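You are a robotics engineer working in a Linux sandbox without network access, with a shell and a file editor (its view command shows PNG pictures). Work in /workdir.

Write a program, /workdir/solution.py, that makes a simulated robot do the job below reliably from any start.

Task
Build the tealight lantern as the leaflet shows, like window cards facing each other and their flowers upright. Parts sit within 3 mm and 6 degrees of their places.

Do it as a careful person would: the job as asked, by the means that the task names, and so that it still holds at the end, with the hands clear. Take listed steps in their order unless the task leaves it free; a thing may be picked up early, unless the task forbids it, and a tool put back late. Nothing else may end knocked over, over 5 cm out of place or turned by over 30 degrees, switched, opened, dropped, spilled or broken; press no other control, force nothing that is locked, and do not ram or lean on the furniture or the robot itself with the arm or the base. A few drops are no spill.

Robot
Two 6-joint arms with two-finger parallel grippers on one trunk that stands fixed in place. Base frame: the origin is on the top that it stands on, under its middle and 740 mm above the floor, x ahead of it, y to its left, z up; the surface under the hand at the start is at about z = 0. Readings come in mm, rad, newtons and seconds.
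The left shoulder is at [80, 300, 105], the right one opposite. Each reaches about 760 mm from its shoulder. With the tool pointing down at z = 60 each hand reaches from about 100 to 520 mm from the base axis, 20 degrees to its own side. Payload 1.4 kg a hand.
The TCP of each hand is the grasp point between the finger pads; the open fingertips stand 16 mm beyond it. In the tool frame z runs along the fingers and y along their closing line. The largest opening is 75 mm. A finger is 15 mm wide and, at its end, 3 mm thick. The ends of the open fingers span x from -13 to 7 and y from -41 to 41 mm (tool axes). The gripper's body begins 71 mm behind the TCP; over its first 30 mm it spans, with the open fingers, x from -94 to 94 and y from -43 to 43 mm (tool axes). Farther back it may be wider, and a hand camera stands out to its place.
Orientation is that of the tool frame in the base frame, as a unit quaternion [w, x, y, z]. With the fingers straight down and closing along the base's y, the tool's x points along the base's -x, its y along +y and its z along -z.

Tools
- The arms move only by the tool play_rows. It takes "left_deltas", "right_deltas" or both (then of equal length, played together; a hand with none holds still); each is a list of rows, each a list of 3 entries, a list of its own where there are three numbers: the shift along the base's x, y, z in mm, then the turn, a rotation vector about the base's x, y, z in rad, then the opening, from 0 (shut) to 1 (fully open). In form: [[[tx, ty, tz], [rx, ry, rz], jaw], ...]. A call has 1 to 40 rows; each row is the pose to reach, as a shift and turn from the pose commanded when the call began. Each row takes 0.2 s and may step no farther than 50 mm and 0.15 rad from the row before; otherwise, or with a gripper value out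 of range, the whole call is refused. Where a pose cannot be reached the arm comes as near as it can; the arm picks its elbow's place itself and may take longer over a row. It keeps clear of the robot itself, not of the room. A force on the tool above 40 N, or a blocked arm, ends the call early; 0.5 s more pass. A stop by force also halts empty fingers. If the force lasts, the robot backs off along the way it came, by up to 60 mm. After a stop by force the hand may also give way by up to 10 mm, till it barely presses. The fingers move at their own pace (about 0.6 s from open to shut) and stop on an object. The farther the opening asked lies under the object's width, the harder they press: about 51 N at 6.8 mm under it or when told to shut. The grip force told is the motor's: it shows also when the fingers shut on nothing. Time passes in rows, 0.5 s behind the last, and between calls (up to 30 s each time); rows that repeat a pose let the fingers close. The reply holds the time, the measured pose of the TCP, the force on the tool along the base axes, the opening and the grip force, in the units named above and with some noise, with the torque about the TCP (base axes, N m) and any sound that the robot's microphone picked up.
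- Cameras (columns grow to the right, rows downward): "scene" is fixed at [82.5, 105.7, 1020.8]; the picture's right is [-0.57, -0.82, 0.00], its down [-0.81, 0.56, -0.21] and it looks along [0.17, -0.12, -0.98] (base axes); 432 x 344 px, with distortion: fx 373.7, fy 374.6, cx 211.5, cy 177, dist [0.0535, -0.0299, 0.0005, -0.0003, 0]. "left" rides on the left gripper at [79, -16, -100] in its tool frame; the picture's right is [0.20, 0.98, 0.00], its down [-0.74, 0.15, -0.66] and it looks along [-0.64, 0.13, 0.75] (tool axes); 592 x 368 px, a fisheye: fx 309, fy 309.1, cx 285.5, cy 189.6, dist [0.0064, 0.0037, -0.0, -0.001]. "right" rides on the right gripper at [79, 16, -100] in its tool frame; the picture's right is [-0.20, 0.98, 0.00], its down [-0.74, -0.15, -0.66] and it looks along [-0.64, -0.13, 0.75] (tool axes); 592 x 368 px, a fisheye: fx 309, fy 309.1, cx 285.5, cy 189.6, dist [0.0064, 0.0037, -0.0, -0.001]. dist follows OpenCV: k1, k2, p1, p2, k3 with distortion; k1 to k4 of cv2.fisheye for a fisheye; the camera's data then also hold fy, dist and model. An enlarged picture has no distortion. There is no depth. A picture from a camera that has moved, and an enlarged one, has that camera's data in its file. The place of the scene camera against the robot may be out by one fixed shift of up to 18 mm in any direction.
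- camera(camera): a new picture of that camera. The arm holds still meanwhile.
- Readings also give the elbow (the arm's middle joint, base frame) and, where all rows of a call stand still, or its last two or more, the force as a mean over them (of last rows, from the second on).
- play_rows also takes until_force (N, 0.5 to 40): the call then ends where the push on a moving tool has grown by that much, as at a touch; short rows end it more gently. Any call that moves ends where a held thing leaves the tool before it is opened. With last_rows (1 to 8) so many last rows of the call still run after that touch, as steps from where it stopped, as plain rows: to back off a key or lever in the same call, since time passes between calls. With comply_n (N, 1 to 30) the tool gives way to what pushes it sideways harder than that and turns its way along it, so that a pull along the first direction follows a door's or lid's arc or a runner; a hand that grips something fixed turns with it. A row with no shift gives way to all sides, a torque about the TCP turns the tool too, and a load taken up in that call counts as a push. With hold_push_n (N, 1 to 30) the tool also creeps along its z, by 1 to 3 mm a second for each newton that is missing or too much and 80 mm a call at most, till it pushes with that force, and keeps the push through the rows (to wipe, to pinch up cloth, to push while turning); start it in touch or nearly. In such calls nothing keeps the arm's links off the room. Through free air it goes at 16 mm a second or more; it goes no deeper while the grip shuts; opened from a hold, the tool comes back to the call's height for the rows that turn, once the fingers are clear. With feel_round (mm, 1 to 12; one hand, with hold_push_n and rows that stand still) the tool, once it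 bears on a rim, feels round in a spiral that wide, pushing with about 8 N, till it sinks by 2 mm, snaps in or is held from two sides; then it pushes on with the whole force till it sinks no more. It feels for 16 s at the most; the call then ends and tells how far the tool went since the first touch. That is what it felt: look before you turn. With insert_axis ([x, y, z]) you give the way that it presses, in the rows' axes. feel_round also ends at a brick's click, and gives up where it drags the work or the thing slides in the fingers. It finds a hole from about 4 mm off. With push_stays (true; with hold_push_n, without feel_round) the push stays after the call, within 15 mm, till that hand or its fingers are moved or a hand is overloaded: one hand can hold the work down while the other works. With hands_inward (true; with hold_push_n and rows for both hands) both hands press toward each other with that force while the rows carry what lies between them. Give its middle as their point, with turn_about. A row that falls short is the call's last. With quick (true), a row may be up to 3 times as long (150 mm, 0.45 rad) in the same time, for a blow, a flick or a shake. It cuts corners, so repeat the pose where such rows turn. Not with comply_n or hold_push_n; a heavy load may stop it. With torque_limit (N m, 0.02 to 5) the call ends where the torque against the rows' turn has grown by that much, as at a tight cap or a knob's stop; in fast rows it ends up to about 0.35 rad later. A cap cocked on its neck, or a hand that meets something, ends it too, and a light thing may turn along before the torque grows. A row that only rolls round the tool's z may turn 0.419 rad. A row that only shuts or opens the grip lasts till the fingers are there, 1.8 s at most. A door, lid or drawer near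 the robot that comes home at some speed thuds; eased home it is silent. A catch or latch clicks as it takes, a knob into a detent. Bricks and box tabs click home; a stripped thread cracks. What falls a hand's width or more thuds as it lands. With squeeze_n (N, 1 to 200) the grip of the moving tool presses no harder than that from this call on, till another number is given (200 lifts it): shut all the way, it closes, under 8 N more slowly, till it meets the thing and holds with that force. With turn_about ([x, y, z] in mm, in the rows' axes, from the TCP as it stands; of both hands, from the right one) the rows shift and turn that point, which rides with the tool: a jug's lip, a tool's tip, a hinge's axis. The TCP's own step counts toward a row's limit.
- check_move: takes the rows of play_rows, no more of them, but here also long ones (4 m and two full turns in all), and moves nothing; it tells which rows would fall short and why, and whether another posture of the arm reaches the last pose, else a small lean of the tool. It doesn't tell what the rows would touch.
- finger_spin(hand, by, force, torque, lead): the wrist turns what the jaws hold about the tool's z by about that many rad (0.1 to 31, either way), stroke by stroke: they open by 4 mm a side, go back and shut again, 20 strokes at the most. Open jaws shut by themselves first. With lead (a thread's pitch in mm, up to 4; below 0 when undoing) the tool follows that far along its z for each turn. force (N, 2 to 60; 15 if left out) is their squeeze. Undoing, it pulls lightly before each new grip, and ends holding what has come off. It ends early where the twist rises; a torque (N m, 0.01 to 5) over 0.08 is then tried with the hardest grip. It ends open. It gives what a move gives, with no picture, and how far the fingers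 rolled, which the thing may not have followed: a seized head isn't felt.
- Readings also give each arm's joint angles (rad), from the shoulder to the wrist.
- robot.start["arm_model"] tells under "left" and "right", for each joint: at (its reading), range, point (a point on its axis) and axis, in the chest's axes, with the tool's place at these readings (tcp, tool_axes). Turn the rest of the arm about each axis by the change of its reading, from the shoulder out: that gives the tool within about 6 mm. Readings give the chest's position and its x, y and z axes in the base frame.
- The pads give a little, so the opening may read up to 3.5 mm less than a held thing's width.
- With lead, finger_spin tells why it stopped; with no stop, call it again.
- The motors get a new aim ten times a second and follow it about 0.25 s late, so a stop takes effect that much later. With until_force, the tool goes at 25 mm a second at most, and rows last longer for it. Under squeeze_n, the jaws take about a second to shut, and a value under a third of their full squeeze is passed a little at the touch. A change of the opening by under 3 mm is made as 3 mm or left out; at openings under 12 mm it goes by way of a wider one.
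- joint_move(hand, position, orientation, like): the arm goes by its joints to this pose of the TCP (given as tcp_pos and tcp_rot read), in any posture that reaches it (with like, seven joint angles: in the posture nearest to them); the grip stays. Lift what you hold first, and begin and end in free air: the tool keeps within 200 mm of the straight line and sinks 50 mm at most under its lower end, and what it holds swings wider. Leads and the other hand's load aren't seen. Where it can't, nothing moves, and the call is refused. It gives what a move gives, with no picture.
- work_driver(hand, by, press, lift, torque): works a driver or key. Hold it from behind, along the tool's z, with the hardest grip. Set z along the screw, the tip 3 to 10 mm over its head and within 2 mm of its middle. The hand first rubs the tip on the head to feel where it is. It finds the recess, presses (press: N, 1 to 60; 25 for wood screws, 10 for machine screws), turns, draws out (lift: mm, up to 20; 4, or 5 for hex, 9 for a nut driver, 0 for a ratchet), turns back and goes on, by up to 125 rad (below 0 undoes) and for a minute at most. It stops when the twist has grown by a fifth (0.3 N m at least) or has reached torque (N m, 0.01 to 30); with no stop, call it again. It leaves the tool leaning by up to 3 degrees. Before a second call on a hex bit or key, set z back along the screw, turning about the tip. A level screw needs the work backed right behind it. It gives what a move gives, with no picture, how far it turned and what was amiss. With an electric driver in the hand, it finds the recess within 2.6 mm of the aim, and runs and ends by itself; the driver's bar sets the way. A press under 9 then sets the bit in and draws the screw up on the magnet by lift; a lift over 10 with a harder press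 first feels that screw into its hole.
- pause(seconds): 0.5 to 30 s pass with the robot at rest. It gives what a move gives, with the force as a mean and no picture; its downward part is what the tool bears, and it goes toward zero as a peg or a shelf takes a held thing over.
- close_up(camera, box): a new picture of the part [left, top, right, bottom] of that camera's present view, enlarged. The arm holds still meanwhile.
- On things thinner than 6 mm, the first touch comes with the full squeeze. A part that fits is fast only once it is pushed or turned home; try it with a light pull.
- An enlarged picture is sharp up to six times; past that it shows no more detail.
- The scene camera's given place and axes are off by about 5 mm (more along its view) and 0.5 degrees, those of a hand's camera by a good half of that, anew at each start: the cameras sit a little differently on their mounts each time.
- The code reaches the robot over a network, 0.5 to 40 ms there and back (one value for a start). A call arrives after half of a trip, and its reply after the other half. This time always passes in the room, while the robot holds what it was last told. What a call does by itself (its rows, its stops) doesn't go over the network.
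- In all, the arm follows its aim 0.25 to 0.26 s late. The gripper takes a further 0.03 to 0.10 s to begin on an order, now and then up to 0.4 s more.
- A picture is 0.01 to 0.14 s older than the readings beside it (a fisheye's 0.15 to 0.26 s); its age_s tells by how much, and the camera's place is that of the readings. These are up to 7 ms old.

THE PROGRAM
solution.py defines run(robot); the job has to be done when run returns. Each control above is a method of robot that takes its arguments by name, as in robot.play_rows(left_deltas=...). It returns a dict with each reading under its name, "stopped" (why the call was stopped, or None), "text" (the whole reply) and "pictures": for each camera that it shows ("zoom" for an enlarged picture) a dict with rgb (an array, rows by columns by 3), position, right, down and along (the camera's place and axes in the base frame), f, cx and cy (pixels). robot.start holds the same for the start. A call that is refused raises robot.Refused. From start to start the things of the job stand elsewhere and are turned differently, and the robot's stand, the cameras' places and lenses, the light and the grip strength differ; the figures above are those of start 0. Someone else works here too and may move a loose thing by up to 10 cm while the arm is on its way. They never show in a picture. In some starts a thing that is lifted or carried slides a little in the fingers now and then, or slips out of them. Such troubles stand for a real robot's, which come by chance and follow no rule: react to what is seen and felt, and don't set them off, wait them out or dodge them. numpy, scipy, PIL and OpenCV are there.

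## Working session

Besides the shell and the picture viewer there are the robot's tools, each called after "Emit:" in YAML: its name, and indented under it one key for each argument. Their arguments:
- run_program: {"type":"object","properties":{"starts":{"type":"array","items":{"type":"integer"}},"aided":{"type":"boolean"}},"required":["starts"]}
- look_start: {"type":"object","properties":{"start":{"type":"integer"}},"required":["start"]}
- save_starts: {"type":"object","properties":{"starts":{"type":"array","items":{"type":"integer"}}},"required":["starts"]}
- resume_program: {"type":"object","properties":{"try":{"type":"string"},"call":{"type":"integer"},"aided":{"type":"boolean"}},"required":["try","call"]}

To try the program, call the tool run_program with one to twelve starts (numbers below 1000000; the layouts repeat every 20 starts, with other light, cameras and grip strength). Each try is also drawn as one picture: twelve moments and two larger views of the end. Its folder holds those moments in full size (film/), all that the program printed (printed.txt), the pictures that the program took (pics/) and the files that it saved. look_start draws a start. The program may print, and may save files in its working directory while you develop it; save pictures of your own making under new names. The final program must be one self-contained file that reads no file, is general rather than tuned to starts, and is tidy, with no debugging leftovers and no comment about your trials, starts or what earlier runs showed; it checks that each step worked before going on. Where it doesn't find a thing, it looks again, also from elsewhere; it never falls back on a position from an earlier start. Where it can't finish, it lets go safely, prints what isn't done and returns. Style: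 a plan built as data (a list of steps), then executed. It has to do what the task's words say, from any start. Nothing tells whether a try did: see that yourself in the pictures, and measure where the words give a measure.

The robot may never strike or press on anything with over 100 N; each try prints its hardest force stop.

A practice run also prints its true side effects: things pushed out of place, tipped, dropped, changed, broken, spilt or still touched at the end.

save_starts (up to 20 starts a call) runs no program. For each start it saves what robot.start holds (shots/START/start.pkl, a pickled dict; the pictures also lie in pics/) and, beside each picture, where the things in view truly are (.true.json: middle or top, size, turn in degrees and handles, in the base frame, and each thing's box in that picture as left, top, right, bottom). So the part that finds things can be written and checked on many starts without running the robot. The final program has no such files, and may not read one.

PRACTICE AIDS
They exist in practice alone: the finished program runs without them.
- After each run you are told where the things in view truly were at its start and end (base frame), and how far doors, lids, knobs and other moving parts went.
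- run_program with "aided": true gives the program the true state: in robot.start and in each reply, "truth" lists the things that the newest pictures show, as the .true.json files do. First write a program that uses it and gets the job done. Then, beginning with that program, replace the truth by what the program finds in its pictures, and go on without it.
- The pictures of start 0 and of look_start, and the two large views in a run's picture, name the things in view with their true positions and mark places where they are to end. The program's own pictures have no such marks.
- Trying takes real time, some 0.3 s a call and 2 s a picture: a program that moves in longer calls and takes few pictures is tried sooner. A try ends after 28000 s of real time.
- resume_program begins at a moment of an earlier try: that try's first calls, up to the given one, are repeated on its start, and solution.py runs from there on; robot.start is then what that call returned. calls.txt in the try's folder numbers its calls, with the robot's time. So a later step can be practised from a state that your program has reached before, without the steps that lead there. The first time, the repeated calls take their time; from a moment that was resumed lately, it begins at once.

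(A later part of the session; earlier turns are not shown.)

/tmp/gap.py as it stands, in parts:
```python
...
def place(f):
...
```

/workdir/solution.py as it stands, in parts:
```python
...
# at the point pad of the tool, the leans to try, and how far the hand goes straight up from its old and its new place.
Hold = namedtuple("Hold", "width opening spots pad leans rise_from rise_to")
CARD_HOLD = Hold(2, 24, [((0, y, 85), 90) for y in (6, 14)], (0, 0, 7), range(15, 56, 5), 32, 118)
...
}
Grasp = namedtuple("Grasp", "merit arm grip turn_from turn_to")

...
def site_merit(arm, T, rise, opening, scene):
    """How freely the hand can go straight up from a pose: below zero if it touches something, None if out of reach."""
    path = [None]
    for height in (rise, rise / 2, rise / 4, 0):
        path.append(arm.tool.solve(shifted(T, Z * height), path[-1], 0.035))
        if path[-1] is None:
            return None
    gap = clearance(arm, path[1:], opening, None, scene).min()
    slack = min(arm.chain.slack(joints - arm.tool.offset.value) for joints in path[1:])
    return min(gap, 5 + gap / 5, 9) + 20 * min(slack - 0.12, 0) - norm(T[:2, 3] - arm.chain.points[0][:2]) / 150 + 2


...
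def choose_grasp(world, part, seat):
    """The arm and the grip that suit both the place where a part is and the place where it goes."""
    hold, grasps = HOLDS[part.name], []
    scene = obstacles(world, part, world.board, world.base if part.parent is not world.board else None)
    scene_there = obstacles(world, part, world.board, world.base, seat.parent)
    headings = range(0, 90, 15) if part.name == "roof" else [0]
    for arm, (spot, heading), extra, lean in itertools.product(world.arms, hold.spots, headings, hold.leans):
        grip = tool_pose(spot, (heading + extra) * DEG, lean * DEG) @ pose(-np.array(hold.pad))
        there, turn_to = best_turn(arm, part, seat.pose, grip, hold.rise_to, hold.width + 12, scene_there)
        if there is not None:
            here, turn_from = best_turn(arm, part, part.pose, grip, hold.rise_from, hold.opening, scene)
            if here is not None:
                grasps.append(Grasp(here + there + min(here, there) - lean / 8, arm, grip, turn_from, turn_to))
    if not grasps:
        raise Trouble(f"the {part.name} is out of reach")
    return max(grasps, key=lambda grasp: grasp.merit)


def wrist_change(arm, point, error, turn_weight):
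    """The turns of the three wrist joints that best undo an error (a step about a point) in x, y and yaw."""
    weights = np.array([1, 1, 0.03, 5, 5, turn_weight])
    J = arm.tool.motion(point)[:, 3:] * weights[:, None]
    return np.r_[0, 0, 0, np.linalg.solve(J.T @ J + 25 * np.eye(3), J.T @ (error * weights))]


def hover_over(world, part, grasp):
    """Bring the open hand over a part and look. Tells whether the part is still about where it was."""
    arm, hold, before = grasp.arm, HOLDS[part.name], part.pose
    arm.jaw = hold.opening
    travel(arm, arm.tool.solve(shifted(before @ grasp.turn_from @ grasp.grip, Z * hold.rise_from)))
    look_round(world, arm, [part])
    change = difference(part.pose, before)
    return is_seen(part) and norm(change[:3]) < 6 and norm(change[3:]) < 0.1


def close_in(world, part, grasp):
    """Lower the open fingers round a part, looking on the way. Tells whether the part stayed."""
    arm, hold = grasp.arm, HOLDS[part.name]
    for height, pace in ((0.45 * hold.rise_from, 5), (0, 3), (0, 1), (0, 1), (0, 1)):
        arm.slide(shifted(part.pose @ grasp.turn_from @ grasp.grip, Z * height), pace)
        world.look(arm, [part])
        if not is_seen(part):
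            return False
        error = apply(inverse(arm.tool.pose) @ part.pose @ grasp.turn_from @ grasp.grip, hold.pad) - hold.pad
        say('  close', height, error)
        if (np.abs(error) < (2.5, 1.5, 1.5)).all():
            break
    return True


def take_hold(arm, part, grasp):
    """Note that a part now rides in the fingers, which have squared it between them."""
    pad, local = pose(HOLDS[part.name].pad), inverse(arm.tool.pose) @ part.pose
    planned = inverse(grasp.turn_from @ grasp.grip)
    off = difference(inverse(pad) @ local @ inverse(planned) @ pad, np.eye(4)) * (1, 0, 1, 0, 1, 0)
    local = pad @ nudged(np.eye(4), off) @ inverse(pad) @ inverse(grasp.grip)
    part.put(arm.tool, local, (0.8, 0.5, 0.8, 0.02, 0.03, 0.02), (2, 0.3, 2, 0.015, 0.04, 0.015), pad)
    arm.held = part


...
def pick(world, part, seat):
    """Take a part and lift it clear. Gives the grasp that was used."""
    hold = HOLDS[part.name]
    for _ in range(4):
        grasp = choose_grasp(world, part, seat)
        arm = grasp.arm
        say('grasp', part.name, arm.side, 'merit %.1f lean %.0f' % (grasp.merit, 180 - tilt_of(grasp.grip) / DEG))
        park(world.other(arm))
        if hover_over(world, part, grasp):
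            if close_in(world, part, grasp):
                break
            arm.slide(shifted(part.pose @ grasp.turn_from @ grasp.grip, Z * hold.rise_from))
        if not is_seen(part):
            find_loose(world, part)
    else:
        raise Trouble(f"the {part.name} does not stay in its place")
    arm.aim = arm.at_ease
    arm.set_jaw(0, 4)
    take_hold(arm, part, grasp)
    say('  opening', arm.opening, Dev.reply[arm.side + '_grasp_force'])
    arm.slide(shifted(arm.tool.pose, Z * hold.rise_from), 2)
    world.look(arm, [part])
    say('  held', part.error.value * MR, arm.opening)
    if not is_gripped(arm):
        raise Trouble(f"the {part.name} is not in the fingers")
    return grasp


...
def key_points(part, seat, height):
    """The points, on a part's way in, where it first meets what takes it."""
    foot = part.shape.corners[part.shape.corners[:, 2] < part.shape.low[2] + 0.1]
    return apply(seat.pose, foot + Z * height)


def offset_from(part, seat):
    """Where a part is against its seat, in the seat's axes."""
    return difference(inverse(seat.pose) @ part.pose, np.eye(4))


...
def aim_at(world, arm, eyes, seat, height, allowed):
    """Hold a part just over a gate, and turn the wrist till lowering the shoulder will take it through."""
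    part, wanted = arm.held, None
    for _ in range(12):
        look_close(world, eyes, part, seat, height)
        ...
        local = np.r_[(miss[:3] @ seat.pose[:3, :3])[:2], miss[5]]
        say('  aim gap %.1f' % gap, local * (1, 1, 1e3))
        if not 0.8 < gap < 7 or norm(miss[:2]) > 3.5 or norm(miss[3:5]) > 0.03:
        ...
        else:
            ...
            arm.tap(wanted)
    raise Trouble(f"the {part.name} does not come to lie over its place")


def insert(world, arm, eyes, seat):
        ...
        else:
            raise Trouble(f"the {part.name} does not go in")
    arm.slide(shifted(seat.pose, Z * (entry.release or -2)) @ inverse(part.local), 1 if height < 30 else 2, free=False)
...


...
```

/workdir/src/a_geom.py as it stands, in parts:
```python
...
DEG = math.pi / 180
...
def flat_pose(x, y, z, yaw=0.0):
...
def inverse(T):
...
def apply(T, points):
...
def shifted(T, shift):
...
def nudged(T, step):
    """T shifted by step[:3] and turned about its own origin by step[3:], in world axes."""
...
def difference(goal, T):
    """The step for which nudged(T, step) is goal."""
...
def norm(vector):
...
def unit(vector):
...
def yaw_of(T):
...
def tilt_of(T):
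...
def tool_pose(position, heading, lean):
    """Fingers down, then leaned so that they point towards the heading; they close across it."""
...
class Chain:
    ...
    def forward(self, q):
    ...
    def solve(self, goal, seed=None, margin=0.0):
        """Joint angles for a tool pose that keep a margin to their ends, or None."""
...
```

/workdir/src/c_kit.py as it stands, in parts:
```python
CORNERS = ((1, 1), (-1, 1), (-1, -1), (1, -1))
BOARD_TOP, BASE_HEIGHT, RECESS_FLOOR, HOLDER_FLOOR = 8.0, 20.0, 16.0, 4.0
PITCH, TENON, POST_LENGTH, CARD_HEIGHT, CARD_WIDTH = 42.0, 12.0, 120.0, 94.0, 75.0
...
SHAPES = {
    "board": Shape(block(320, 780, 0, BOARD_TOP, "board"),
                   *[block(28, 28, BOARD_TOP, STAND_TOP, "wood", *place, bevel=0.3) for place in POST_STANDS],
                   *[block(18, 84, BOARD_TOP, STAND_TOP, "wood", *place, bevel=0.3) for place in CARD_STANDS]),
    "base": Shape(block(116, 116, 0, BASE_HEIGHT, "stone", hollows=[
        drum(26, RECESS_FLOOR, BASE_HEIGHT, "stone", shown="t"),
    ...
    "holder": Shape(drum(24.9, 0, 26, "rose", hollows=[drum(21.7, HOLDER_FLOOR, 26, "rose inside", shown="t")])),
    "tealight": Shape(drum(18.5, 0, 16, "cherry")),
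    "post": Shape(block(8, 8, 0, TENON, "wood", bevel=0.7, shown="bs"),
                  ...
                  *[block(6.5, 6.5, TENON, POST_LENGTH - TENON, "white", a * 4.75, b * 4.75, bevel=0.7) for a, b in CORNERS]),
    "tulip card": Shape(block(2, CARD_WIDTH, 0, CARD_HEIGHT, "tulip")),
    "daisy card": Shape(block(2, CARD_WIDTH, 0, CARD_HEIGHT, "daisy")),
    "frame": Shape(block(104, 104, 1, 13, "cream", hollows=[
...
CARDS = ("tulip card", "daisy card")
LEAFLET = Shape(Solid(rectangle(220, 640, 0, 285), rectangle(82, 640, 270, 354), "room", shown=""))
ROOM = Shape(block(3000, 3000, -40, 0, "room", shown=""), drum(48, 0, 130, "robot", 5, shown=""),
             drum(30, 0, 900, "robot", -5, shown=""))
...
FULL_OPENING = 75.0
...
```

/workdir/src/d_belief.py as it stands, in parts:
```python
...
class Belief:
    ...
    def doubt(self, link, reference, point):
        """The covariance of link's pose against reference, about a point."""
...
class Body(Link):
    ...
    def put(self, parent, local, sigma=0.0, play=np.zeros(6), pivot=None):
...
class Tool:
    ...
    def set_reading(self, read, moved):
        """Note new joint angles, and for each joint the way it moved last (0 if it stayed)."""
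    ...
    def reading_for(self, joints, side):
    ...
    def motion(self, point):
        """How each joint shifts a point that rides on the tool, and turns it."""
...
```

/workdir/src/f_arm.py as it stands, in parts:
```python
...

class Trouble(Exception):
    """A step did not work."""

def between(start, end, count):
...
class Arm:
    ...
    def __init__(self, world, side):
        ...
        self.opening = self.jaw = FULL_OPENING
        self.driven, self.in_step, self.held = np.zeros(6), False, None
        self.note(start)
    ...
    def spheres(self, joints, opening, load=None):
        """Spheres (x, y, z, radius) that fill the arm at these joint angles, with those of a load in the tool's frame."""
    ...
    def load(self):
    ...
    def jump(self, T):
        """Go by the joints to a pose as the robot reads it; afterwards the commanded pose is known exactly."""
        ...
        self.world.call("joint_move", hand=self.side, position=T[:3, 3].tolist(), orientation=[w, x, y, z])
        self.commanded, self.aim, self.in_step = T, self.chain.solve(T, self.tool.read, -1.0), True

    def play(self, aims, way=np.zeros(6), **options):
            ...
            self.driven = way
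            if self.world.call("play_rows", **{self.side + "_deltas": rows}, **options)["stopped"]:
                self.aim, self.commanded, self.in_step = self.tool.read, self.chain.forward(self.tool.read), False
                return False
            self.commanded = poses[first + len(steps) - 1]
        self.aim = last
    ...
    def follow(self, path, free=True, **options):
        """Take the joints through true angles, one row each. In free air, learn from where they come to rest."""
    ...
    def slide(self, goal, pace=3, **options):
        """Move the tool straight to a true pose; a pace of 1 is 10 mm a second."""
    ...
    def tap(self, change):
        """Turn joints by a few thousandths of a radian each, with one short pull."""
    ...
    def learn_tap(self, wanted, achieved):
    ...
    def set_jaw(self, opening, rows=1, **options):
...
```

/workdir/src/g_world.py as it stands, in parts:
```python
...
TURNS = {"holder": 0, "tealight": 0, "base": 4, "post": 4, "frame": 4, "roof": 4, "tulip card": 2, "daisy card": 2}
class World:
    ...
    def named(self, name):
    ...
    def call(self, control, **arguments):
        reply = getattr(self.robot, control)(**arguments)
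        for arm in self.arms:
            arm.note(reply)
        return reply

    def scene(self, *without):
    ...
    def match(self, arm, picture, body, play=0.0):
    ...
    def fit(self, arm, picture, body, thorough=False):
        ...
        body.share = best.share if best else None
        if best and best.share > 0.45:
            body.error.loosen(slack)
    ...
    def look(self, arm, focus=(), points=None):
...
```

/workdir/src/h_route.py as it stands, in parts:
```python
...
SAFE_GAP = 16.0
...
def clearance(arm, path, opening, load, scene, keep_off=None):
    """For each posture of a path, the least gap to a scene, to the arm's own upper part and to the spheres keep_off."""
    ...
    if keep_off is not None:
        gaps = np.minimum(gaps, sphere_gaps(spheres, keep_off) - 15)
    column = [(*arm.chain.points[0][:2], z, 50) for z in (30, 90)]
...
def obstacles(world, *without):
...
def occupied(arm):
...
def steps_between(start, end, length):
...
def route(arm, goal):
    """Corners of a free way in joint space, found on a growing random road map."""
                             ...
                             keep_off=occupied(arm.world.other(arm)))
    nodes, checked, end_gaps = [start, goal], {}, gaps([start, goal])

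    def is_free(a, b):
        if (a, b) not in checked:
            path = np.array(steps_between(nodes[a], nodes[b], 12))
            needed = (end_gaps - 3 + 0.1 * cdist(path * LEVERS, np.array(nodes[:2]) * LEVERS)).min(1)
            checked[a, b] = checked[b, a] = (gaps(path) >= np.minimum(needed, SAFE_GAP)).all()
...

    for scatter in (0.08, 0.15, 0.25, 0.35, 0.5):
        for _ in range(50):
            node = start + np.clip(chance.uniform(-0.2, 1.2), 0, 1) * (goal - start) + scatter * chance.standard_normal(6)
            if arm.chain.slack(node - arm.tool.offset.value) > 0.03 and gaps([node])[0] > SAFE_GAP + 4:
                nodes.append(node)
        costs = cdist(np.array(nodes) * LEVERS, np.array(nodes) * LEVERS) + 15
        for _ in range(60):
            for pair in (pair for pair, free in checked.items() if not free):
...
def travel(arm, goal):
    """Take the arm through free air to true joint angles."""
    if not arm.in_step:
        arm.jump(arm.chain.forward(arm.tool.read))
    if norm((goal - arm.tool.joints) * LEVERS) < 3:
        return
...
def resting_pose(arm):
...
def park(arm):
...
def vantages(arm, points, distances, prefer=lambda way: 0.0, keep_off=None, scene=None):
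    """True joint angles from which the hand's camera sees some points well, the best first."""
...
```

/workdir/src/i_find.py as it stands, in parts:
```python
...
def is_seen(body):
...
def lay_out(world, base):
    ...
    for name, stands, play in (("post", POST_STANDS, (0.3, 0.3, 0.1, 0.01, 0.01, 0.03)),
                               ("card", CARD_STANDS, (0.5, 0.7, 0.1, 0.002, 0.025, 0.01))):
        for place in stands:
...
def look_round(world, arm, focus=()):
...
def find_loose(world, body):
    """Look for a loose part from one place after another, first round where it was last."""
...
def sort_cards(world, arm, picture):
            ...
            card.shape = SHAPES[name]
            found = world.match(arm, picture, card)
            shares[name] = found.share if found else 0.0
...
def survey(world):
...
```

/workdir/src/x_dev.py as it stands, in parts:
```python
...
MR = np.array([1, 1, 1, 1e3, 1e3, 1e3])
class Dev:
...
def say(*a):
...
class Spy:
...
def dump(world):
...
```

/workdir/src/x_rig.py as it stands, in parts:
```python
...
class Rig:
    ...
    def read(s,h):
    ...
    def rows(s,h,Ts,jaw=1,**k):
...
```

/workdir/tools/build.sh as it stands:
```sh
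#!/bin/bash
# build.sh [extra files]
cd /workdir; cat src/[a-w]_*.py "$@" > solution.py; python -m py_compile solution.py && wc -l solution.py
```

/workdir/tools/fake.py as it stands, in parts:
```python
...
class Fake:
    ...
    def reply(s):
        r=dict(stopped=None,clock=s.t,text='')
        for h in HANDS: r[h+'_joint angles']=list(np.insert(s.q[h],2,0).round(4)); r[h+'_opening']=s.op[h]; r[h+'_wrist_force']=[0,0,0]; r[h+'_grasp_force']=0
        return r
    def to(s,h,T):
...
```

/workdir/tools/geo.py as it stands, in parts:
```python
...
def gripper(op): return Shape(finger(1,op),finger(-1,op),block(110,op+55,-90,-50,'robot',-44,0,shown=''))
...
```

```bash
cd /workdir && python - <<'E'
import re
def sub(f,a,b,n=1):
    s=open(f).read(); assert a in s,(f,a); open(f,'w').write(s.replace(a,b) if n==0 else s.replace(a,b,n))
sub('src/c_kit.py','8.0, 20.0, 16.0, 4.0','8.0, 20.0, 14.6, 4.5')
sub('src/h_route.py','keep_off) - 15','keep_off) - 42')
sub('src/h_route.py','''    if not arm.in_step:
        arm.jump(arm.chain.forward(arm.tool.read))
''','')
sub('src/f_arm.py','self.driven, self.in_step, self.held = np.zeros(6), False, None','self.driven, self.held = np.zeros(6), None')
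sub('src/f_arm.py','self.commanded, self.aim, self.in_step = T, self.chain.solve(T, self.tool.read, -1.0), True','self.commanded, self.aim = T, self.chain.solve(T, self.tool.read, -1.0)')
sub('src/f_arm.py','''            if self.world.call("play_rows", **{self.side + "_deltas": rows}, **options)["stopped"]:
                self.aim, self.commanded, self.in_step = self.tool.read, self.chain.forward(self.tool.read), False
                return False
''','''            reply = self.world.call("play_rows", **{self.side + "_deltas": rows}, **options)
            if reply["stopped"] or any("out of reach" in key for key in reply):
                self.jump(self.chain.forward(self.at_ease))
                return False
''')
sub('src/g_world.py','''        reply = getattr(self.robot, control)(**arguments)
        for arm''','''        try:
            reply = getattr(self.robot, control)(**arguments)
        except self.robot.Refused as refusal:
            raise Trouble(f"a move was refused ({refusal})") from refusal
        for arm''')
sub('src/g_world.py','if best and best.share > 0.45:','if best and best.share > (0.45 if thorough or not body.play.any() else 0.62):')
sub('src/i_find.py','(0.5, 0.7, 0.1, 0.002, 0.025, 0.01)','(0.5, 0.7, 0.1, 0.002, 0.05, 0.01)')
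sub('src/i_find.py','world.match(arm, picture, card)','world.match(arm, picture, card, card.play)')
E
cat > src/j_pick.py <<'E'

# ---------------------------------------------------------------- picking a part up

# How a part is held: its width, the opening beforehand, the points on it (each with the tool's heading) that come to lie
# at the point pad of the tool, the leans to try, and how far the hand goes straight up from its old and its new place.
Hold = namedtuple("Hold", "width opening spots pad leans rise_from rise_to")
CARD_HOLD = Hold(2, 34, [((0, y, 85), 90) for y in (6, 14)], (0, 0, 7), range(15, 56, 5), 34, 122)
HOLDS = {
    "holder": Hold(50, 70, [((0, 0, 17), 0)], (0, 0, 8), (0, 10, 20, 30), 70, 45),
    "tealight": Hold(37, 56, [((0, 0, 13), 0)], (0.5, 0, 13), (0, 10, 20, 30), 70, 45),
    "post": Hold(16, 38, [((0, 0, 97), 0)], (-1, 0, 5), range(15, 41, 5), 46, 44),
    "tulip card": CARD_HOLD,
    "daisy card": CARD_HOLD,
    "frame": Hold(21, 42, [((0, y, 8), 0) for y in (-41.5, 41.5)], (0.5, 0, 10), range(0, 36, 5), 70, 35),
    "roof": Hold(22, 50, [((0, 0, 49), 0)], (0, 0, 9), range(10, 41, 5), 55, 35),
}
Grasp = namedtuple("Grasp", "merit arm grip turn_from turn_to")


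def like_turns(part):
    count = TURNS[part.name] or 18
    return [flat_pose(0, 0, 0, 2 * math.pi * i / count) for i in range(count)]


def stance(part):
    """The pose of a part once the fingers have shut on it: they right a card that leans in its stand."""
    T = part.pose
    return flat_pose(*T[:3, 3], yaw_of(T)) if part.name in CARDS else T


def site_merit(arm, T, rise, opening, scene):
    """How freely the hand can go straight up from a pose: below zero if it touches something, None if out of reach."""
    path = [None]
    for height in (rise, rise / 2, rise / 4, 0):
        path.append(arm.tool.solve(shifted(T, Z * height), path[-1], 0.035))
        if path[-1] is None:
            return None
    gap = clearance(arm, path[1:], opening, None, scene).min()
    slack = min(arm.chain.slack(joints - arm.tool.offset.value) for joints in path[1:])
    return min(gap, 5 + gap / 5, 9) + 20 * min(slack - 0.12, 0) - norm(T[:2, 3] - arm.chain.points[0][:2]) / 150 + 2


def best_turn(arm, part, place, grip, rise, opening, scene):
    merits = [(site_merit(arm, place @ turn @ grip, rise, opening, scene), turn) for turn in like_turns(part)]
    return max((entry for entry in merits if entry[0] is not None), key=lambda entry: entry[0], default=(None, None))


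def choose_grasp(world, part, seat):
    """The arm and the grip that suit both the place where a part is and the place where it goes."""
    hold, grasps = HOLDS[part.name], []
    scene = obstacles(world, part, world.board, world.base if part.parent is not world.board else None)
    scene_there = obstacles(world, part, world.board, world.base, seat.parent)
    headings = range(0, 90, 15) if part.name == "roof" else [0]
    for arm, (spot, heading), extra, lean in itertools.product(world.arms, hold.spots, headings, hold.leans):
        grip = tool_pose(spot, (heading + extra) * DEG, lean * DEG) @ pose(-np.array(hold.pad))
        there, turn_to = best_turn(arm, part, seat.pose, grip, hold.rise_to, hold.width + 12, scene_there)
        if there is not None:
            here, turn_from = best_turn(arm, part, stance(part), grip, hold.rise_from, hold.opening, scene)
            if here is not None:
                grasps.append(Grasp(here + there + min(here, there) - lean / 8, arm, grip, turn_from, turn_to))
    if not grasps:
        raise Trouble(f"the {part.name} is out of reach")
    return max(grasps, key=lambda grasp: grasp.merit)


def grasp_pose(part, grasp, height=0.0):
    return shifted(stance(part) @ grasp.turn_from @ grasp.grip, Z * height)


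def hover_over(world, part, grasp):
    """Bring the open hand over a part and look. Tells whether the part is still about where it was."""
    arm, hold, before = grasp.arm, HOLDS[part.name], stance(part)
    arm.jaw = hold.opening
    travel(arm, arm.tool.solve(grasp_pose(part, grasp, hold.rise_from)))
    look_round(world, arm, [part])
    change = difference(stance(part), before)
    return is_seen(part) and norm(change[:3]) < 6 and norm(change[3:]) < 0.1


def close_in(world, part, grasp):
    """Lower the open fingers round a part, looking on the way. Tells whether the part stayed."""
    arm, hold = grasp.arm, HOLDS[part.name]
    for height, pace in ((0.45 * hold.rise_from, 5), (0.7, 3), (0.3, 1), (0.3, 1), (0.3, 1)):
        arm.slide(grasp_pose(part, grasp, height), pace)
        world.look(arm, [part])
        if not is_seen(part):
            return False
        error = apply(inverse(arm.tool.pose) @ grasp_pose(part, grasp), hold.pad) - hold.pad
        say('  close', height, error)
        if (np.abs(error) < (2.5, 1.5, 1.5)).all():
            break
    return True


def take_hold(arm, part, grasp):
    """Note that a part now rides in the fingers, which have squared it between them."""
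    pad, local = pose(HOLDS[part.name].pad), inverse(arm.tool.pose) @ stance(part)
    planned = inverse(grasp.turn_from @ grasp.grip)
    off = difference(inverse(pad) @ local @ inverse(planned) @ pad, np.eye(4)) * (1, 0, 1, 0, 1, 0)
    local = pad @ nudged(np.eye(4), off) @ inverse(pad) @ inverse(grasp.grip)
    part.put(arm.tool, local, (0.8, 0.5, 0.8, 0.02, 0.03, 0.02), (2, 0.3, 2, 0.015, 0.04, 0.015), pad)
    arm.held = part


def is_gripped(arm):
    width = HOLDS[arm.held.name].width
    return width - 5 < arm.opening < width + 4


def pick(world, part, seat):
    """Take a part and lift it clear. Gives the grasp that was used."""
    hold = HOLDS[part.name]
    for _ in range(4):
        grasp = choose_grasp(world, part, seat)
        arm = grasp.arm
        say('grasp', part.name, arm.side, 'merit %.1f lean %.0f' % (grasp.merit, 180 - tilt_of(grasp.grip) / DEG))
        park(world.other(arm))
        if hover_over(world, part, grasp):
            if close_in(world, part, grasp):
                break
            arm.slide(grasp_pose(part, grasp, hold.rise_from))
        if not is_seen(part) and part in world.loose:
            find_loose(world, part)
    else:
        raise Trouble(f"the {part.name} does not stay in its place")
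    arm.aim = arm.at_ease
    arm.set_jaw(0, 4)
    take_hold(arm, part, grasp)
    say('  opening', arm.opening, Dev.reply[arm.side + '_grasp_force'])
    arm.slide(shifted(arm.tool.pose, Z * hold.rise_from), 2)
    world.look(arm, [part])
    say('  held', part.error.value * MR, arm.opening, part.share)
    if not is_gripped(arm):
        raise Trouble(f"the {part.name} is not in the fingers")
    return grasp

E
cat > src/k_place.py <<'E'

# ---------------------------------------------------------------- putting a part in its place

class Seat(namedtuple("Seat", "parent local posts")):
    """A part's place on another part, with the posts that lead it there."""

    @property
    def pose(self):
        return self.parent.pose @ self.local

    def gate(self, height):
        """The pose in which the part passes a height on its way in, as the posts really stand."""
        T = shifted(self.pose, Z * height)
        if not self.posts:
            return T
        tops = np.array([apply(inverse(T) @ post.pose, Z * (POST_LENGTH - TENON))[:2] for post in self.posts])
        x, y = np.round(tops.T / PITCH) * PITCH
        return T @ flat_pose(*tops.mean(0), 0, (x @ tops[:, 1] - y @ tops[:, 0]) / (x @ x + y @ y))


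# How a part goes in: the heights over its seat at which it has to find its way, each with the misses allowed there (x and y
# in the seat's axes, yaw); whether the other hand has to watch; and the height of a rim that the fingers cannot pass.
Entry = namedtuple("Entry", "gates watched rim", defaults=(False, None))
CARD_ENTRY = Entry([(108, (1.5, 0.4, 0.02)), (96, (0.4, 1.0, 0.006))], watched=True)
ENTRIES = {
    "holder": Entry([(BASE_HEIGHT - RECESS_FLOOR, (0.7, 0.7, 1))]),
    "tealight": Entry([(26 - HOLDER_FLOOR, (1.5, 1.5, 1))], rim=26 - HOLDER_FLOOR),
    "post": Entry([(TENON, (0.4, 0.4, 0.025))]),
    "tulip card": CARD_ENTRY,
    "daisy card": CARD_ENTRY,
    "frame": Entry([(TENON, (0.4, 0.4, 0.006))], watched=True),
    "roof": Entry([(8, (0.6, 0.6, 0.012))], watched=True),
}


def key_points(part, seat, height):
    """The points, on a part's way in, where it first meets what takes it."""
    foot = part.shape.corners[part.shape.corners[:, 2] < part.shape.low[2] + 0.1]
    return apply(seat.pose, foot + Z * height)


def offset_from(part, seat):
    """Where a part is against its seat, in the seat's axes."""
    return difference(inverse(seat.pose) @ part.pose, np.eye(4))


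def look_close(world, arms, part, seat, height):
    points = key_points(part, seat, height)
    points = np.vstack([points + shift for shift in 25 * np.vstack([np.eye(3), -np.eye(3)])] + [apply(part.pose, part.shape.corners)])
    for arm in arms:
        world.look(arm, [part, seat.parent, *seat.posts], points)
        say('    off', offset_from(part, seat) * MR, 'sd', np.sqrt(np.diag(world.belief.doubt(part, seat.parent, part.pose[:3, 3]))) * MR)


def carry(arm, goal, pace=1, **options):
    """Move what a hand holds straight to a pose."""
    arm.slide(goal @ inverse(arm.held.local), pace, **options)


def wrist_change(arm, point, error, turn_weight):
    """The turns of the three wrist joints that best undo an error (a step about a point) in x, y and yaw."""
    weights = np.array([1, 1, 0.03, 5, 5, turn_weight])
    J = arm.tool.motion(point)[:, 3:] * weights[:, None]
    return np.r_[0, 0, 0, np.linalg.solve(J.T @ J + 25 * np.eye(3), J.T @ (error * weights))]


def sinking(arm):
    """The step of a held part, and the turn of the shoulder, for each millimetre that the shoulder alone lowers it."""
    step = arm.tool.motion(arm.held.pose[:3, 3])[:, 1]
    return step / -step[2], np.eye(6)[1] / -step[2]


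def aim_at(world, arm, eyes, seat, height, allowed, falling=False):
    """Hold a part just over a gate, and turn the wrist till lowering the shoulder (or a fall) will take it through."""
    part, wanted = arm.held, None
    for count in range(16):
        look_close(world, eyes if count % 5 == 0 else eyes[:1], part, seat, height)
        if wanted is not None:
            arm.learn_tap(wanted, arm.tool.joints - before)
            say('    tap', wanted[3:] * 1e3, (arm.tool.joints - before) * 1e3)
        before, wanted = arm.tool.joints, None
        error, down = difference(seat.gate(height), part.pose), -np.eye(6)[2] if falling else sinking(arm)[0]
        gap, miss = -error[2], error + down * error[2]
        local = np.r_[(miss[:3] @ seat.pose[:3, :3])[:2], miss[5]]
        say('  aim gap %.1f' % gap, local * (1, 1, 1e3), miss[3:5] * 1e3)
        if not 0.6 < gap < (4 if falling else 7.5) or norm(miss[:2]) > 3.5 or norm(miss[3:5]) > 0.03:
            carry(arm, shifted(seat.gate(height), -down[:3] * (2.3 if falling else 4)))
        elif (np.abs(local) < allowed).all():
            return gap
        else:
            change = wrist_change(arm, part.pose[:3, 3], miss, min(allowed[:2]) / allowed[2])
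            wanted = np.where(np.abs(change) > 4e-4, np.clip(change, -0.012, 0.012), 0)
            arm.tap(wanted)
    raise Trouble(f"the {part.name} does not come to lie over its place")


def watch(world, arm, seat):
    """Put the other hand where its camera sees the held part go in from the side. Gives the hands that see it."""
    other, part = world.other(arm), arm.held
    height = ENTRIES[part.name].gates[0][0]
    poses = [shifted(seat.pose, Z * rise) @ inverse(part.local) for rise in (height, 0, HOLDS[part.name].rise_to)]
    keep_off = np.vstack([arm.spheres(arm.tool.solve(T, arm.tool.joints, -1), arm.opening, arm.load) for T in poses])
    points = key_points(part, seat, height + 2)
    own = unit(points.mean(0) - (poses[0] @ arm.mount.local)[:3, 3])
    scene = obstacles(world) + [(arm.gripper.shape, poses[0])]
    for joints in vantages(other, points, (250, 310, 380), lambda way: 0.6 * min(norm(np.cross(way, own)), 0.85), keep_off, scene)[:1]:
        other.jaw = FULL_OPENING
        travel(other, joints)
        world.look(other)
        return [arm, other]
    return [arm]


def insert(world, arm, seat):
    """Lead the held part through its gates and down to its seat."""
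    part, entry, eyes = arm.held, ENTRIES[arm.held.name], [arm]
    look_close(world, eyes, part, seat, entry.gates[0][0])
    for height, allowed in entry.gates:
        for attempt in range(5):
            if len(eyes) == 1 and (entry.watched or attempt > 1):
                eyes = watch(world, arm, seat)
            if not 2 < offset_from(part, seat)[2] - height < 7.5:
                carry(arm, seat.gate(height + 5), 2)
            gap = aim_at(world, arm, eyes, seat, height, np.multiply(allowed, 0.7 if attempt else 1))
            arm.follow(between(arm.tool.joints, arm.tool.joints + sinking(arm)[1] * (gap + 5), 4), free=False)
            look_close(world, [arm], part, seat, height)
            say('  sunk', height - offset_from(part, seat)[2], Dev.reply[arm.side + '_wrist_force'])
            if offset_from(part, seat)[2] < height - 1.5:
                break
        else:
            raise Trouble(f"the {part.name} does not go in")
    if entry.rim:
        tips = apply(inverse(part.local), arm.gripper.shape.corners)[:, 2].min()
        aim_at(world, arm, [arm], seat, entry.rim - tips, (1, 1, 1), falling=True)
    else:
        carry(arm, shifted(seat.pose, -2 * Z), 1 if height < 30 else 2, free=False)
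        look_close(world, eyes, part, seat, 0)
    say('  down', offset_from(part, seat) * MR, Dev.reply[arm.side + '_wrist_force'])


def let_go(world, arm, seat):
    part, hold = arm.held, HOLDS[arm.held.name]
    arm.play([arm.at_ease] * 2)
    arm.set_jaw(hold.width + 12, 2)
    arm.held = None
    play = (0.7, 0.7, 0.5, 0.01, 0.01, 0.02)
    part.put(seat.parent, seat.local, play, play)
    arm.slide(shifted(arm.tool.pose, Z * min(hold.rise_from, hold.rise_to)), 3)


def fit_part(world, part, seat):
    grasp = pick(world, part, seat)
    arm, seat = grasp.arm, seat._replace(local=seat.local @ grasp.turn_to)
    travel(arm, arm.tool.solve(shifted(seat.pose, Z * HOLDS[part.name].rise_to) @ inverse(part.local), margin=-0.02))
    insert(world, arm, seat)
    let_go(world, arm, seat)
    look_close(world, [arm], part, seat, 0)
    say('done', part.name, offset_from(part, seat) * MR)

E
cat > src/x_exp6.py <<'E'
def run(robot):
    world=World(Spy(robot))
    def near(local): return [p for p in world.named('post') if norm((p.pose-world.base.pose@local)[:2,3])<65]
    def S(local): return Seat(world.base,local,near(local))
    try:
        survey(world); base=world.base; holder,tea,frame,roof=world.loose
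        fit_part(world,holder,Seat(base,pose(Z*RECESS_FLOOR),[]))
        fit_part(world,tea,Seat(holder,pose(Z*HOLDER_FLOOR),[]))
        for (a,b),post in sorted(zip(CORNERS,world.named('post')),key=lambda e:-e[0][0]):
            fit_part(world,post,Seat(base,pose((a*PITCH,b*PITCH,BASE_HEIGHT-TENON)),[]))
        for a,card in zip((1,-1),world.named('tulip card')): fit_part(world,card,S(flat_pose(a*PITCH,0,BASE_HEIGHT)))
        for a,card in zip((1,-1),world.named('daisy card')): fit_part(world,card,S(flat_pose(0,a*PITCH,BASE_HEIGHT,math.pi/2)))
        fit_part(world,frame,S(pose(Z*115)))
        fit_part(world,roof,Seat(frame,pose(Z*5),[]))
    except Exception: say(traceback.format_exc())
    dump(world); say('pics',Dev.pics)
E
tools/build.sh src/x_dev.py src/x_exp6.py; cat tools/fake.py | head -70
```

```text
1523 solution.py
# a kinematic stand-in with ray-cast pictures, to catch plain bugs
import os; os.environ['FAKE']='1'
exec(open('/workdir/tools/common.py').read())
class Fake:
    class Refused(Exception): pass
    def __init__(s,n):
        s.start=pickle.load(open(f'/workdir/shots/{n}/start.pkl','rb')); th={}
        for c in('scene','left','right'):
            for t in json.load(open(f'/workdir/shots/{n}/pics/000_{c}.true.json'))['things']: th[t['name']]=t
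        P=dict((k,T) for k,T in truthposes(th.values())); B=P['board']; P['base']=B@BASE_ON_BOARD; P['frame'][2,3]=8
        s.things=[[k,T] for k,T in P.items() if k!='post' and 'card' not in k]+[['post',B@flat_pose(*p,10)] for p in POST_STANDS]+[['tulip card' if p[0]<-50 else 'daisy card',B@flat_pose(*p,10)] for p in CARD_STANDS]
        s.ch={h:Chain(s.start['arm_model'][h],pose((0,0,105))) for h in HANDS}
        s.q={h:np.array(s.start[h+'_joint angles'])[s.ch[h].used] for h in HANDS}; s.cmd={h:s.ch[h].forward(s.q[h]) for h in HANDS}
        s.M={h:inverse(s.cmd[h])@Picture(s.start['pictures'][h]).place for h in HANDS}; s.op={h:75. for h in HANDS}; s.t=0; s.held={}
    def reply(s):
        r=dict(stopped=None,clock=s.t,text='')
        for h in HANDS: r[h+'_joint angles']=list(np.insert(s.q[h],2,0).round(4)); r[h+'_opening']=s.op[h]; r[h+'_wrist_force']=[0,0,0]; r[h+'_grasp_force']=0
        return r
    def to(s,h,T):
        q=s.ch[h].solve(T,s.q[h],-1)
        if s.ch[h].slack(q)<0: print('LIMIT',h,q)
        s.q[h]=np.clip(s.q[h],q-np.array([6,18.5,11,14,12.5,12])*1e-3,q+np.array([6,22.5,19,14.5,13,13])*1e-3)
        if h in s.held: s.held[h][0][1]=s.ch[h].forward(s.q[h])@s.held[h][1]
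    def joint_move(s,hand,position,orientation):
        w,x,y,z=orientation; s.cmd[hand]=pose(position,Rotation.from_quat([x,y,z,w]).as_matrix()); s.to(hand,s.cmd[hand]); s.t+=2; return s.reply()
    def play_rows(s,**k):
        for h in HANDS:
            T=s.cmd[h]
            for d,r,j in k.get(h+'_deltas',[]):
                N=nudged(s.cmd[h],np.r_[d,r]); e=difference(N,T); assert norm(e[:3])<50 and norm(e[3:])<.15; T=N; s.to(h,T); s.t+=.2
                if h in s.held and j*75>s.op[h]: del s.held[h]
                if h not in s.held:
                    s.op[h]=j*75; F=s.ch[h].forward(s.q[h])
                    for t in s.things:
                        wd={'holder':50,'tealight':37,'post':16,'frame':21,'roof':22.4}.get(t[0],2)
                        if j*75<wd and t[0] not in('base','board') and SHAPES[t[0]].bounds.distance(apply(inverse(t[1])@F,[(0,0,12)]))[0]<2 and h not in s.held: s.held[h]=(t,inverse(F)@t[1]); s.op[h]=wd
            s.cmd[h]=T
        s.t+=.5; return s.reply()
    def pause(s,seconds): return s.reply()
    def render(s,h,p):
        C=s.ch[h].forward(s.q[h])@s.M[h]; H,W=p['rgb'].shape[:2]; u,v=np.meshgrid(np.arange(W),np.arange(H))
        rays=Picture(p).rays(np.c_[u.ravel(),v.ravel()].astype(float))@C[:3,:3].T
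        sc=[(gripper_shape(s.op[g]),s.ch[g].forward(s.q[g])) for g in HANDS]+[(SHAPES[k],T) for k,T in s.things]
        return dict(p,rgb=np.vstack([cast(sc,C[:3,3],r)[1] for r in np.array_split(rays,16)]).reshape(H,W,3).astype(np.uint8))
    def camera(s,camera): return dict(pictures={camera:s.render(camera,s.start['pictures'][camera])})
    def close_up(s,camera,box):
        p=dict(s.start['pictures'][camera]); l,t,r,b=box; R=Picture(p).rays(np.array([[l,(t+b)/2],[r,(t+b)/2],[(l+r)/2,t],[(l+r)/2,b]],float)); R=R[:,:2]/R[:,2:]
        f=400/max(R[1,0]-R[0,0],R[3,1]-R[2,1]); p.update(model=None,f=f,fy=f,cx=200-f*(R[0,0]+R[1,0])/2,cy=200-f*(R[2,1]+R[3,1])/2,rgb=np.zeros((400,400,3),np.uint8))
        return dict(pictures={'zoom':s.render(camera,p)})
if __name__=='__main__':
    os.makedirs('/tmp/fake',exist_ok=True); os.chdir('/tmp/fake')
    exec(compile(open('/workdir/solution.py').read(),'/workdir/solution.py','exec')); run(Fake(int(sys.argv[1]))); print(open('dev.txt').read())
```

```bash
cd /workdir && cat >> src/x_dev.py <<'E'
def _fixed(spy):
    d = {k: v for k, v in globals().items() if isinstance(v, type) and k in ('World', 'Arm', 'Body', 'Link', 'Tool', 'Belief', 'Unknown', 'Chain', 'Picture', 'Shape', 'Solid', 'Seat', 'Grasp')}
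    d.update({'shape ' + k: v for k, v in SHAPES.items()}); d.update(ROOM=ROOM, LEAFLET=LEAFLET, robot=spy)
    return d
def save_state(world, extra=None):
    ids = {id(v): k for k, v in _fixed(world.robot).items()}
    class P(pickle.Pickler):
        def persistent_id(s, o): return ids.get(id(o))
    for arm in world.arms: arm.lens.colours = None
    P(open('state%03d.pkl' % Dev.n, 'wb')).dump((world, extra, Dev.n))
def load_state(path, spy):
    d = _fixed(spy)
    class U(pickle.Unpickler):
        def persistent_load(s, k): return d[k]
    world, extra, Dev.n = U(open(path, 'rb')).load()
    return world, extra
E
cat > src/x_exp6.py <<'E'
RESUME=None
def run(robot):
    if RESUME: world,first=load_state(RESUME,Spy(robot))
    else: world,first=World(Spy(robot)),0
    def near(local): return [p for p in world.named('post') if norm((p.pose-world.base.pose@local)[:2,3])<65]
    def S(local): return Seat(world.base,local,near(local))
    try:
        if not first: survey(world)
        base=world.base; holder,tea,frame,roof=world.loose
        steps=[(holder,lambda:Seat(base,pose(Z*RECESS_FLOOR),[])),(tea,lambda:Seat(holder,pose(Z*HOLDER_FLOOR),[]))]
        for (a,b),post in sorted(zip(CORNERS,world.named('post')),key=lambda e:-e[0][0]):
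            steps.append((post,lambda a=a,b=b:Seat(base,pose((a*PITCH,b*PITCH,BASE_HEIGHT-TENON)),[])))
        for a,card in zip((1,-1),world.named('tulip card')): steps.append((card,lambda a=a:S(flat_pose(a*PITCH,0,BASE_HEIGHT))))
        for a,card in zip((1,-1),world.named('daisy card')): steps.append((card,lambda a=a:S(flat_pose(0,a*PITCH,BASE_HEIGHT,math.pi/2))))
        steps+=[(frame,lambda:S(pose(Z*115))),(roof,lambda:Seat(frame,pose(Z*5),[]))]
        for i,(part,seat) in enumerate(steps):
            if i>=first: fit_part(world,part,seat()); save_state(world,i+1)
    except Exception: say(traceback.format_exc())
    dump(world); say('pics',Dev.pics)
E
tools/build.sh src/x_dev.py src/x_exp6.py
python - <<'E'
f='/workdir/tools/fake.py'; s=open(f).read()
s=s.replace("""            T=s.cmd[h]
""","""            T=s.cmd[h]; q0=s.q[h].copy(); rows=k.get(h+'_deltas',[])
""").replace("""            s.cmd[h]=T
        s.t+=.5""","""            s.cmd[h]=T
            if len(rows)==3 and rows[0]!=rows[1]:
                d=s.q[h]-q0; s.q[h]=q0+.36*np.sign(d)*np.maximum(abs(d)-.005,0); s.to(h,T)
        s.t+=.5""")
open(f,'w').write(s)
E
export OMP_NUM_THREADS=1 OPENBLAS_NUM_THREADS=1; timeout 560 python tools/fake.py 9 > /tmp/fake.txt 2>&1; grep -v "look\|  at \| off \|tap\|aim\|close" /tmp/fake/dev.txt | cut -c1-130 | tail -60
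```

```text
1542 solution.py
70 96s   sunk 5.041221907950572 [0, 0, 0]
72 98s   down [ 0.01  0.16 -1.99  0.05 -0.11 -1.08] [0, 0, 0]
76 102s done post [-0.1   0.18 -0.63  1.05 -5.75 -0.74]
76 102s grasp post right merit 24.9 lean 15
84 114s   opening 16 0
86 118s   held [ 0.38  0.09 -0.41  1.67  0.69  0.56] 16 0.9602861668644725
94 125s   sunk 4.9312036311738225 [0, 0, 0]
96 127s   down [-0.26  0.36 -1.92  0.62  0.28  2.03] [0, 0, 0]
100 131s done post [-0.35  0.37 -0.53  0.18 -7.65 -1.36]
100 131s grasp post left merit 25.0 lean 15
108 143s   opening 16 0
110 146s   held [ 0.29 -0.15 -0.26 -2.61 -0.06 -6.44] 16 0.9655881767427867
118 154s   sunk 5.00721187744028 [0, 0, 0]
120 156s   down [ 0.09  0.08 -1.94  0.   -0.64 -1.04] [0, 0, 0]
124 160s done post [  0.87   0.16  -0.37   1.5  -16.37  -4.56]
124 160s grasp post right merit 26.1 lean 15
132 172s   opening 16 0
134 175s   held [ 0.3   0.18 -0.28  1.56  3.88  0.96] 16 0.9627001227705108
142 185s   sunk 4.9295429903919725 [0, 0, 0]
144 187s   down [-0.02 -0.17 -1.91  0.24 -0.66  0.21] [0, 0, 0]
148 191s done post [  0.85  -0.26  -0.53  -0.88 -17.19  -0.07]
148 191s grasp tulip card left merit 19.3 lean 35
156 204s   opening 2 0
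158 207s   held [ 0.03  0.04  0.04  0.25  1.9  -1.55] 2 1.0
169 222s   sunk 5.100432766727238 [0, 0, 0]
175 225s   sunk 5.064399478994076 [0, 0, 0]
178 231s   down [-0.78 -0.31 -1.94  0.11  0.28  1.66] [0, 0, 0]
182 234s done tulip card [-0.12  0.13  0.15  0.42 -2.17  0.58]
182 234s grasp tulip card left merit 13.4 lean 45
190 247s   opening 2 0
192 250s   held [-0.03  0.11  0.13  2.58  0.6   1.1 ] 2 0.9873376483140498
201 262s   sunk 5.021864773798725 [0, 0, 0]
207 266s   sunk 4.966404301023616 [0, 0, 0]
210 271s   down [ 0.27  0.1  -1.66  0.23 -0.31  0.31] [0, 0, 0]
214 275s done tulip card [-0.16 -0.82 -1.52 -7.92  3.83  4.34]
214 275s grasp daisy card left merit 17.9 lean 40
222 289s   opening 2 0
224 291s   held [-0.04  0.03 -0.03  0.91 -1.42 -2.78] 2 1.0
235 306s   sunk 4.95057673057309 [0, 0, 0]
241 310s   sunk 4.942013056531479 [0, 0, 0]
244 315s   down [ 0.26  0.42 -2.24 -0.24 -1.47  2.41] [0, 0, 0]
248 319s done daisy card [ 0.05 -1.11 -1.63 -3.05  2.82  0.95]
248 319s grasp daisy card right merit 19.5 lean 30
256 331s   opening 2 0
258 334s   held [ 0.09  0.03  0.03 -0.35 -0.31  0.88] 2 1.0
258 334s Traceback (most recent call last):
  File "/workdir/solution.py", line 1540, in run
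    if i>=first: fit_part(world,part,seat()); save_state(world,i+1)
                 ~~~~~~~~^^^^^^^^^^^^^^^^^^^
  File "/workdir/solution.py", line 1461, in fit_part
    travel(arm, arm.tool.solve(shifted(seat.pose, Z * HOLDS[part.name].rise_to) @ inverse(part.local), margin=-0.02))
    ~~~~~~^^^^^^^^^^^^^^^^^^^^^^^^^^^^^^^^^^^^^^^^^^^^^^^^^^^^^^^^^^^^^^^^^^^^^^^^^^^^^^^^^^^^^^^^^^^^^^^^^^^^^^^^^^^
  File "/workdir/solution.py", line 998, in travel
    corners, path = route(arm, goal), []
                    ~~~~~^^^^^^^^^^^
  File "/workdir/solution.py", line 991, in route
    raise Trouble(f"no free way for the {arm.side} arm")
Trouble: no free way for the right arm

258 334s pics 116
```

```bash
cd /workdir && export OMP_NUM_THREADS=1 OPENBLAS_NUM_THREADS=1; ls /tmp/fake; cat > tools/state.py <<'E'
import os,sys; os.environ['FAKE']='1'
exec(open('/workdir/tools/common.py').read()); exec(open('/workdir/src/x_dev.py').read())
def say(*a): print(*a)
E
cat > /tmp/t.py <<'E'
exec(open('/workdir/tools/state.py').read())
w,_=load_state('/tmp/fake/state248.pkl',None)
part=w.named('daisy card')[1]; seat=Seat(w.base,flat_pose(0,-PITCH,BASE_HEIGHT,math.pi/2),[])
g=choose_grasp(w,part,seat); arm=g.arm; o=w.other(arm)
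o.tool.set_reading(o.tool.solve(resting_pose(o)),np.ones(6))
arm.tool.set_reading(arm.tool.reading_for(arm.tool.solve(grasp_pose(part,g)),np.ones(6)),np.ones(6)); take_hold(arm,part,g); arm.opening=arm.jaw=2
arm.tool.set_reading(arm.tool.reading_for(arm.tool.solve(shifted(arm.tool.pose,Z*34)),np.ones(6)),np.ones(6))
goal=arm.tool.solve(shifted(seat.pose@g.turn_to,Z*122)@inverse(part.local),margin=-0.02)
print(arm.tool.joints,goal,arm.chain.low,arm.chain.high)
print(clearance(arm,steps_between(arm.tool.joints,goal,20),2,arm.load,obstacles(w),occupied(o)))
print(clearance(arm,steps_between(arm.tool.joints,goal,20),2,arm.load,obstacles(w)))
print(clearance(arm,steps_between(arm.tool.joints,goal,20),2,None,obstacles(w)))
t=time.time(); print(route(arm,goal),time.time()-t)
E
python /tmp/t.py 2>&1 | tail -20
```

```text
dev.txt
state030.pkl
state052.pkl
state076.pkl
state100.pkl
state124.pkl
state148.pkl
state182.pkl
state214.pkl
state248.pkl
[-0.16 -0.22  1.98  1.47  1.06 -1.75] [0.93 0.01 1.36 1.44 1.98 0.87] [-2.58 -1.54  0.03 -1.54  0.03 -2.06] [3.02 2.06 3.05 1.54 3.11 2.06]
[15.02 13.51 13.64 15.76 18.62 21.67 24.89 28.24 31.71 35.26 38.88 42.55 46.7  51.09 55.6  60.22 65.71 69.51 69.13 63.06 56.21 47.83 39.27 29.23 17.12  8.12 14.26]
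[15.02 13.51 13.64 15.76 18.62 21.67 24.89 28.24 31.71 35.26 38.88 42.55 46.7  51.09 55.6  60.22 65.71 69.51 69.13 63.06 56.21 47.83 39.27 29.23 17.12  8.12 14.26]
[67.25 67.2  68.25 67.8  68.06 68.4  72.31 76.33 76.86 76.9  76.94 76.98 77.02 77.05 75.23 75.05 76.28 77.15 74.03 68.3  64.5  67.2  71.42 75.84 77.23 77.23 77.22]
Traceback (most recent call last):
  File "/tmp/t.py", line 13, in <module>
    t=time.time(); print(route(arm,goal),time.time()-t)
                         ~~~~~^^^^^^^^^^
  File "/workdir/src/h_route.py", line 66, in route
    raise Trouble(f"no free way for the {arm.side} arm")
Trouble: no free way for the right arm
```

```bash
cd /workdir && export OMP_NUM_THREADS=1 OPENBLAS_NUM_THREADS=1; cat > tools/sub.py <<'E'
def sub(f,a,b,n=1):
    f='/workdir/src/'+f+'.py'; s=open(f).read(); assert a in s,(f,a); open(f,'w').write(s.replace(a,b) if n==0 else s.replace(a,b,n))
E
python - <<'E'
exec(open('/workdir/tools/sub.py').read())
sub('h_route','''    nodes, checked, end_gaps = [start, goal], {}, gaps([start, goal])
''','''    nodes, checked, end_gaps = [start, goal], {}, gaps([start, goal])
    raised = [end - SHOULDER * lift for end in (start, (start + goal) / 2, goal) for lift in (0.05, 0.12, 0.25, 0.4)]

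    def scattered(scatter):
        return [start + np.clip(chance.uniform(-0.3, 1.3), 0, 1) * (goal - start) + scatter * chance.standard_normal(6) for _ in range(30)]
''')
sub('h_route','end_gaps - 3 + 0.1 *','end_gaps - 3 + 0.05 *')
sub('h_route','''    for scatter in (0.08, 0.15, 0.25, 0.35, 0.5):
        for _ in range(50):
            node = start + np.clip(chance.uniform(-0.2, 1.2), 0, 1) * (goal - start) + scatter * chance.standard_normal(6)
            if arm.chain.slack(node - arm.tool.offset.value) > 0.03 and gaps([node])[0] > SAFE_GAP + 4:
                nodes.append(node)
''','''    for more in [raised] + [scattered(scatter) for scatter in (0.08, 0.15, 0.25, 0.25, 0.35, 0.5)]:
        nodes += [node for node in more if arm.chain.slack(node - arm.tool.offset.value) > 0.01 and gaps([node])[0] > SAFE_GAP + 2]
''')
sub('h_route','for _ in range(60):','for _ in range(150):')
sub('f_arm','''class Trouble(Exception):''','''SHOULDER = np.eye(6)[1]


class Trouble(Exception):''')
sub('k_place','np.eye(6)[1] / -step[2]','SHOULDER / -step[2]')
E
python /tmp/t.py 2>&1 | tail -1;  tools/build.sh src/x_dev.py src/x_exp6.py; (timeout 900 python tools/fake.py 9 > /tmp/fake.txt 2>&1 &)
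```

```text
Trouble: no free way for the right arm
1546 solution.py
```

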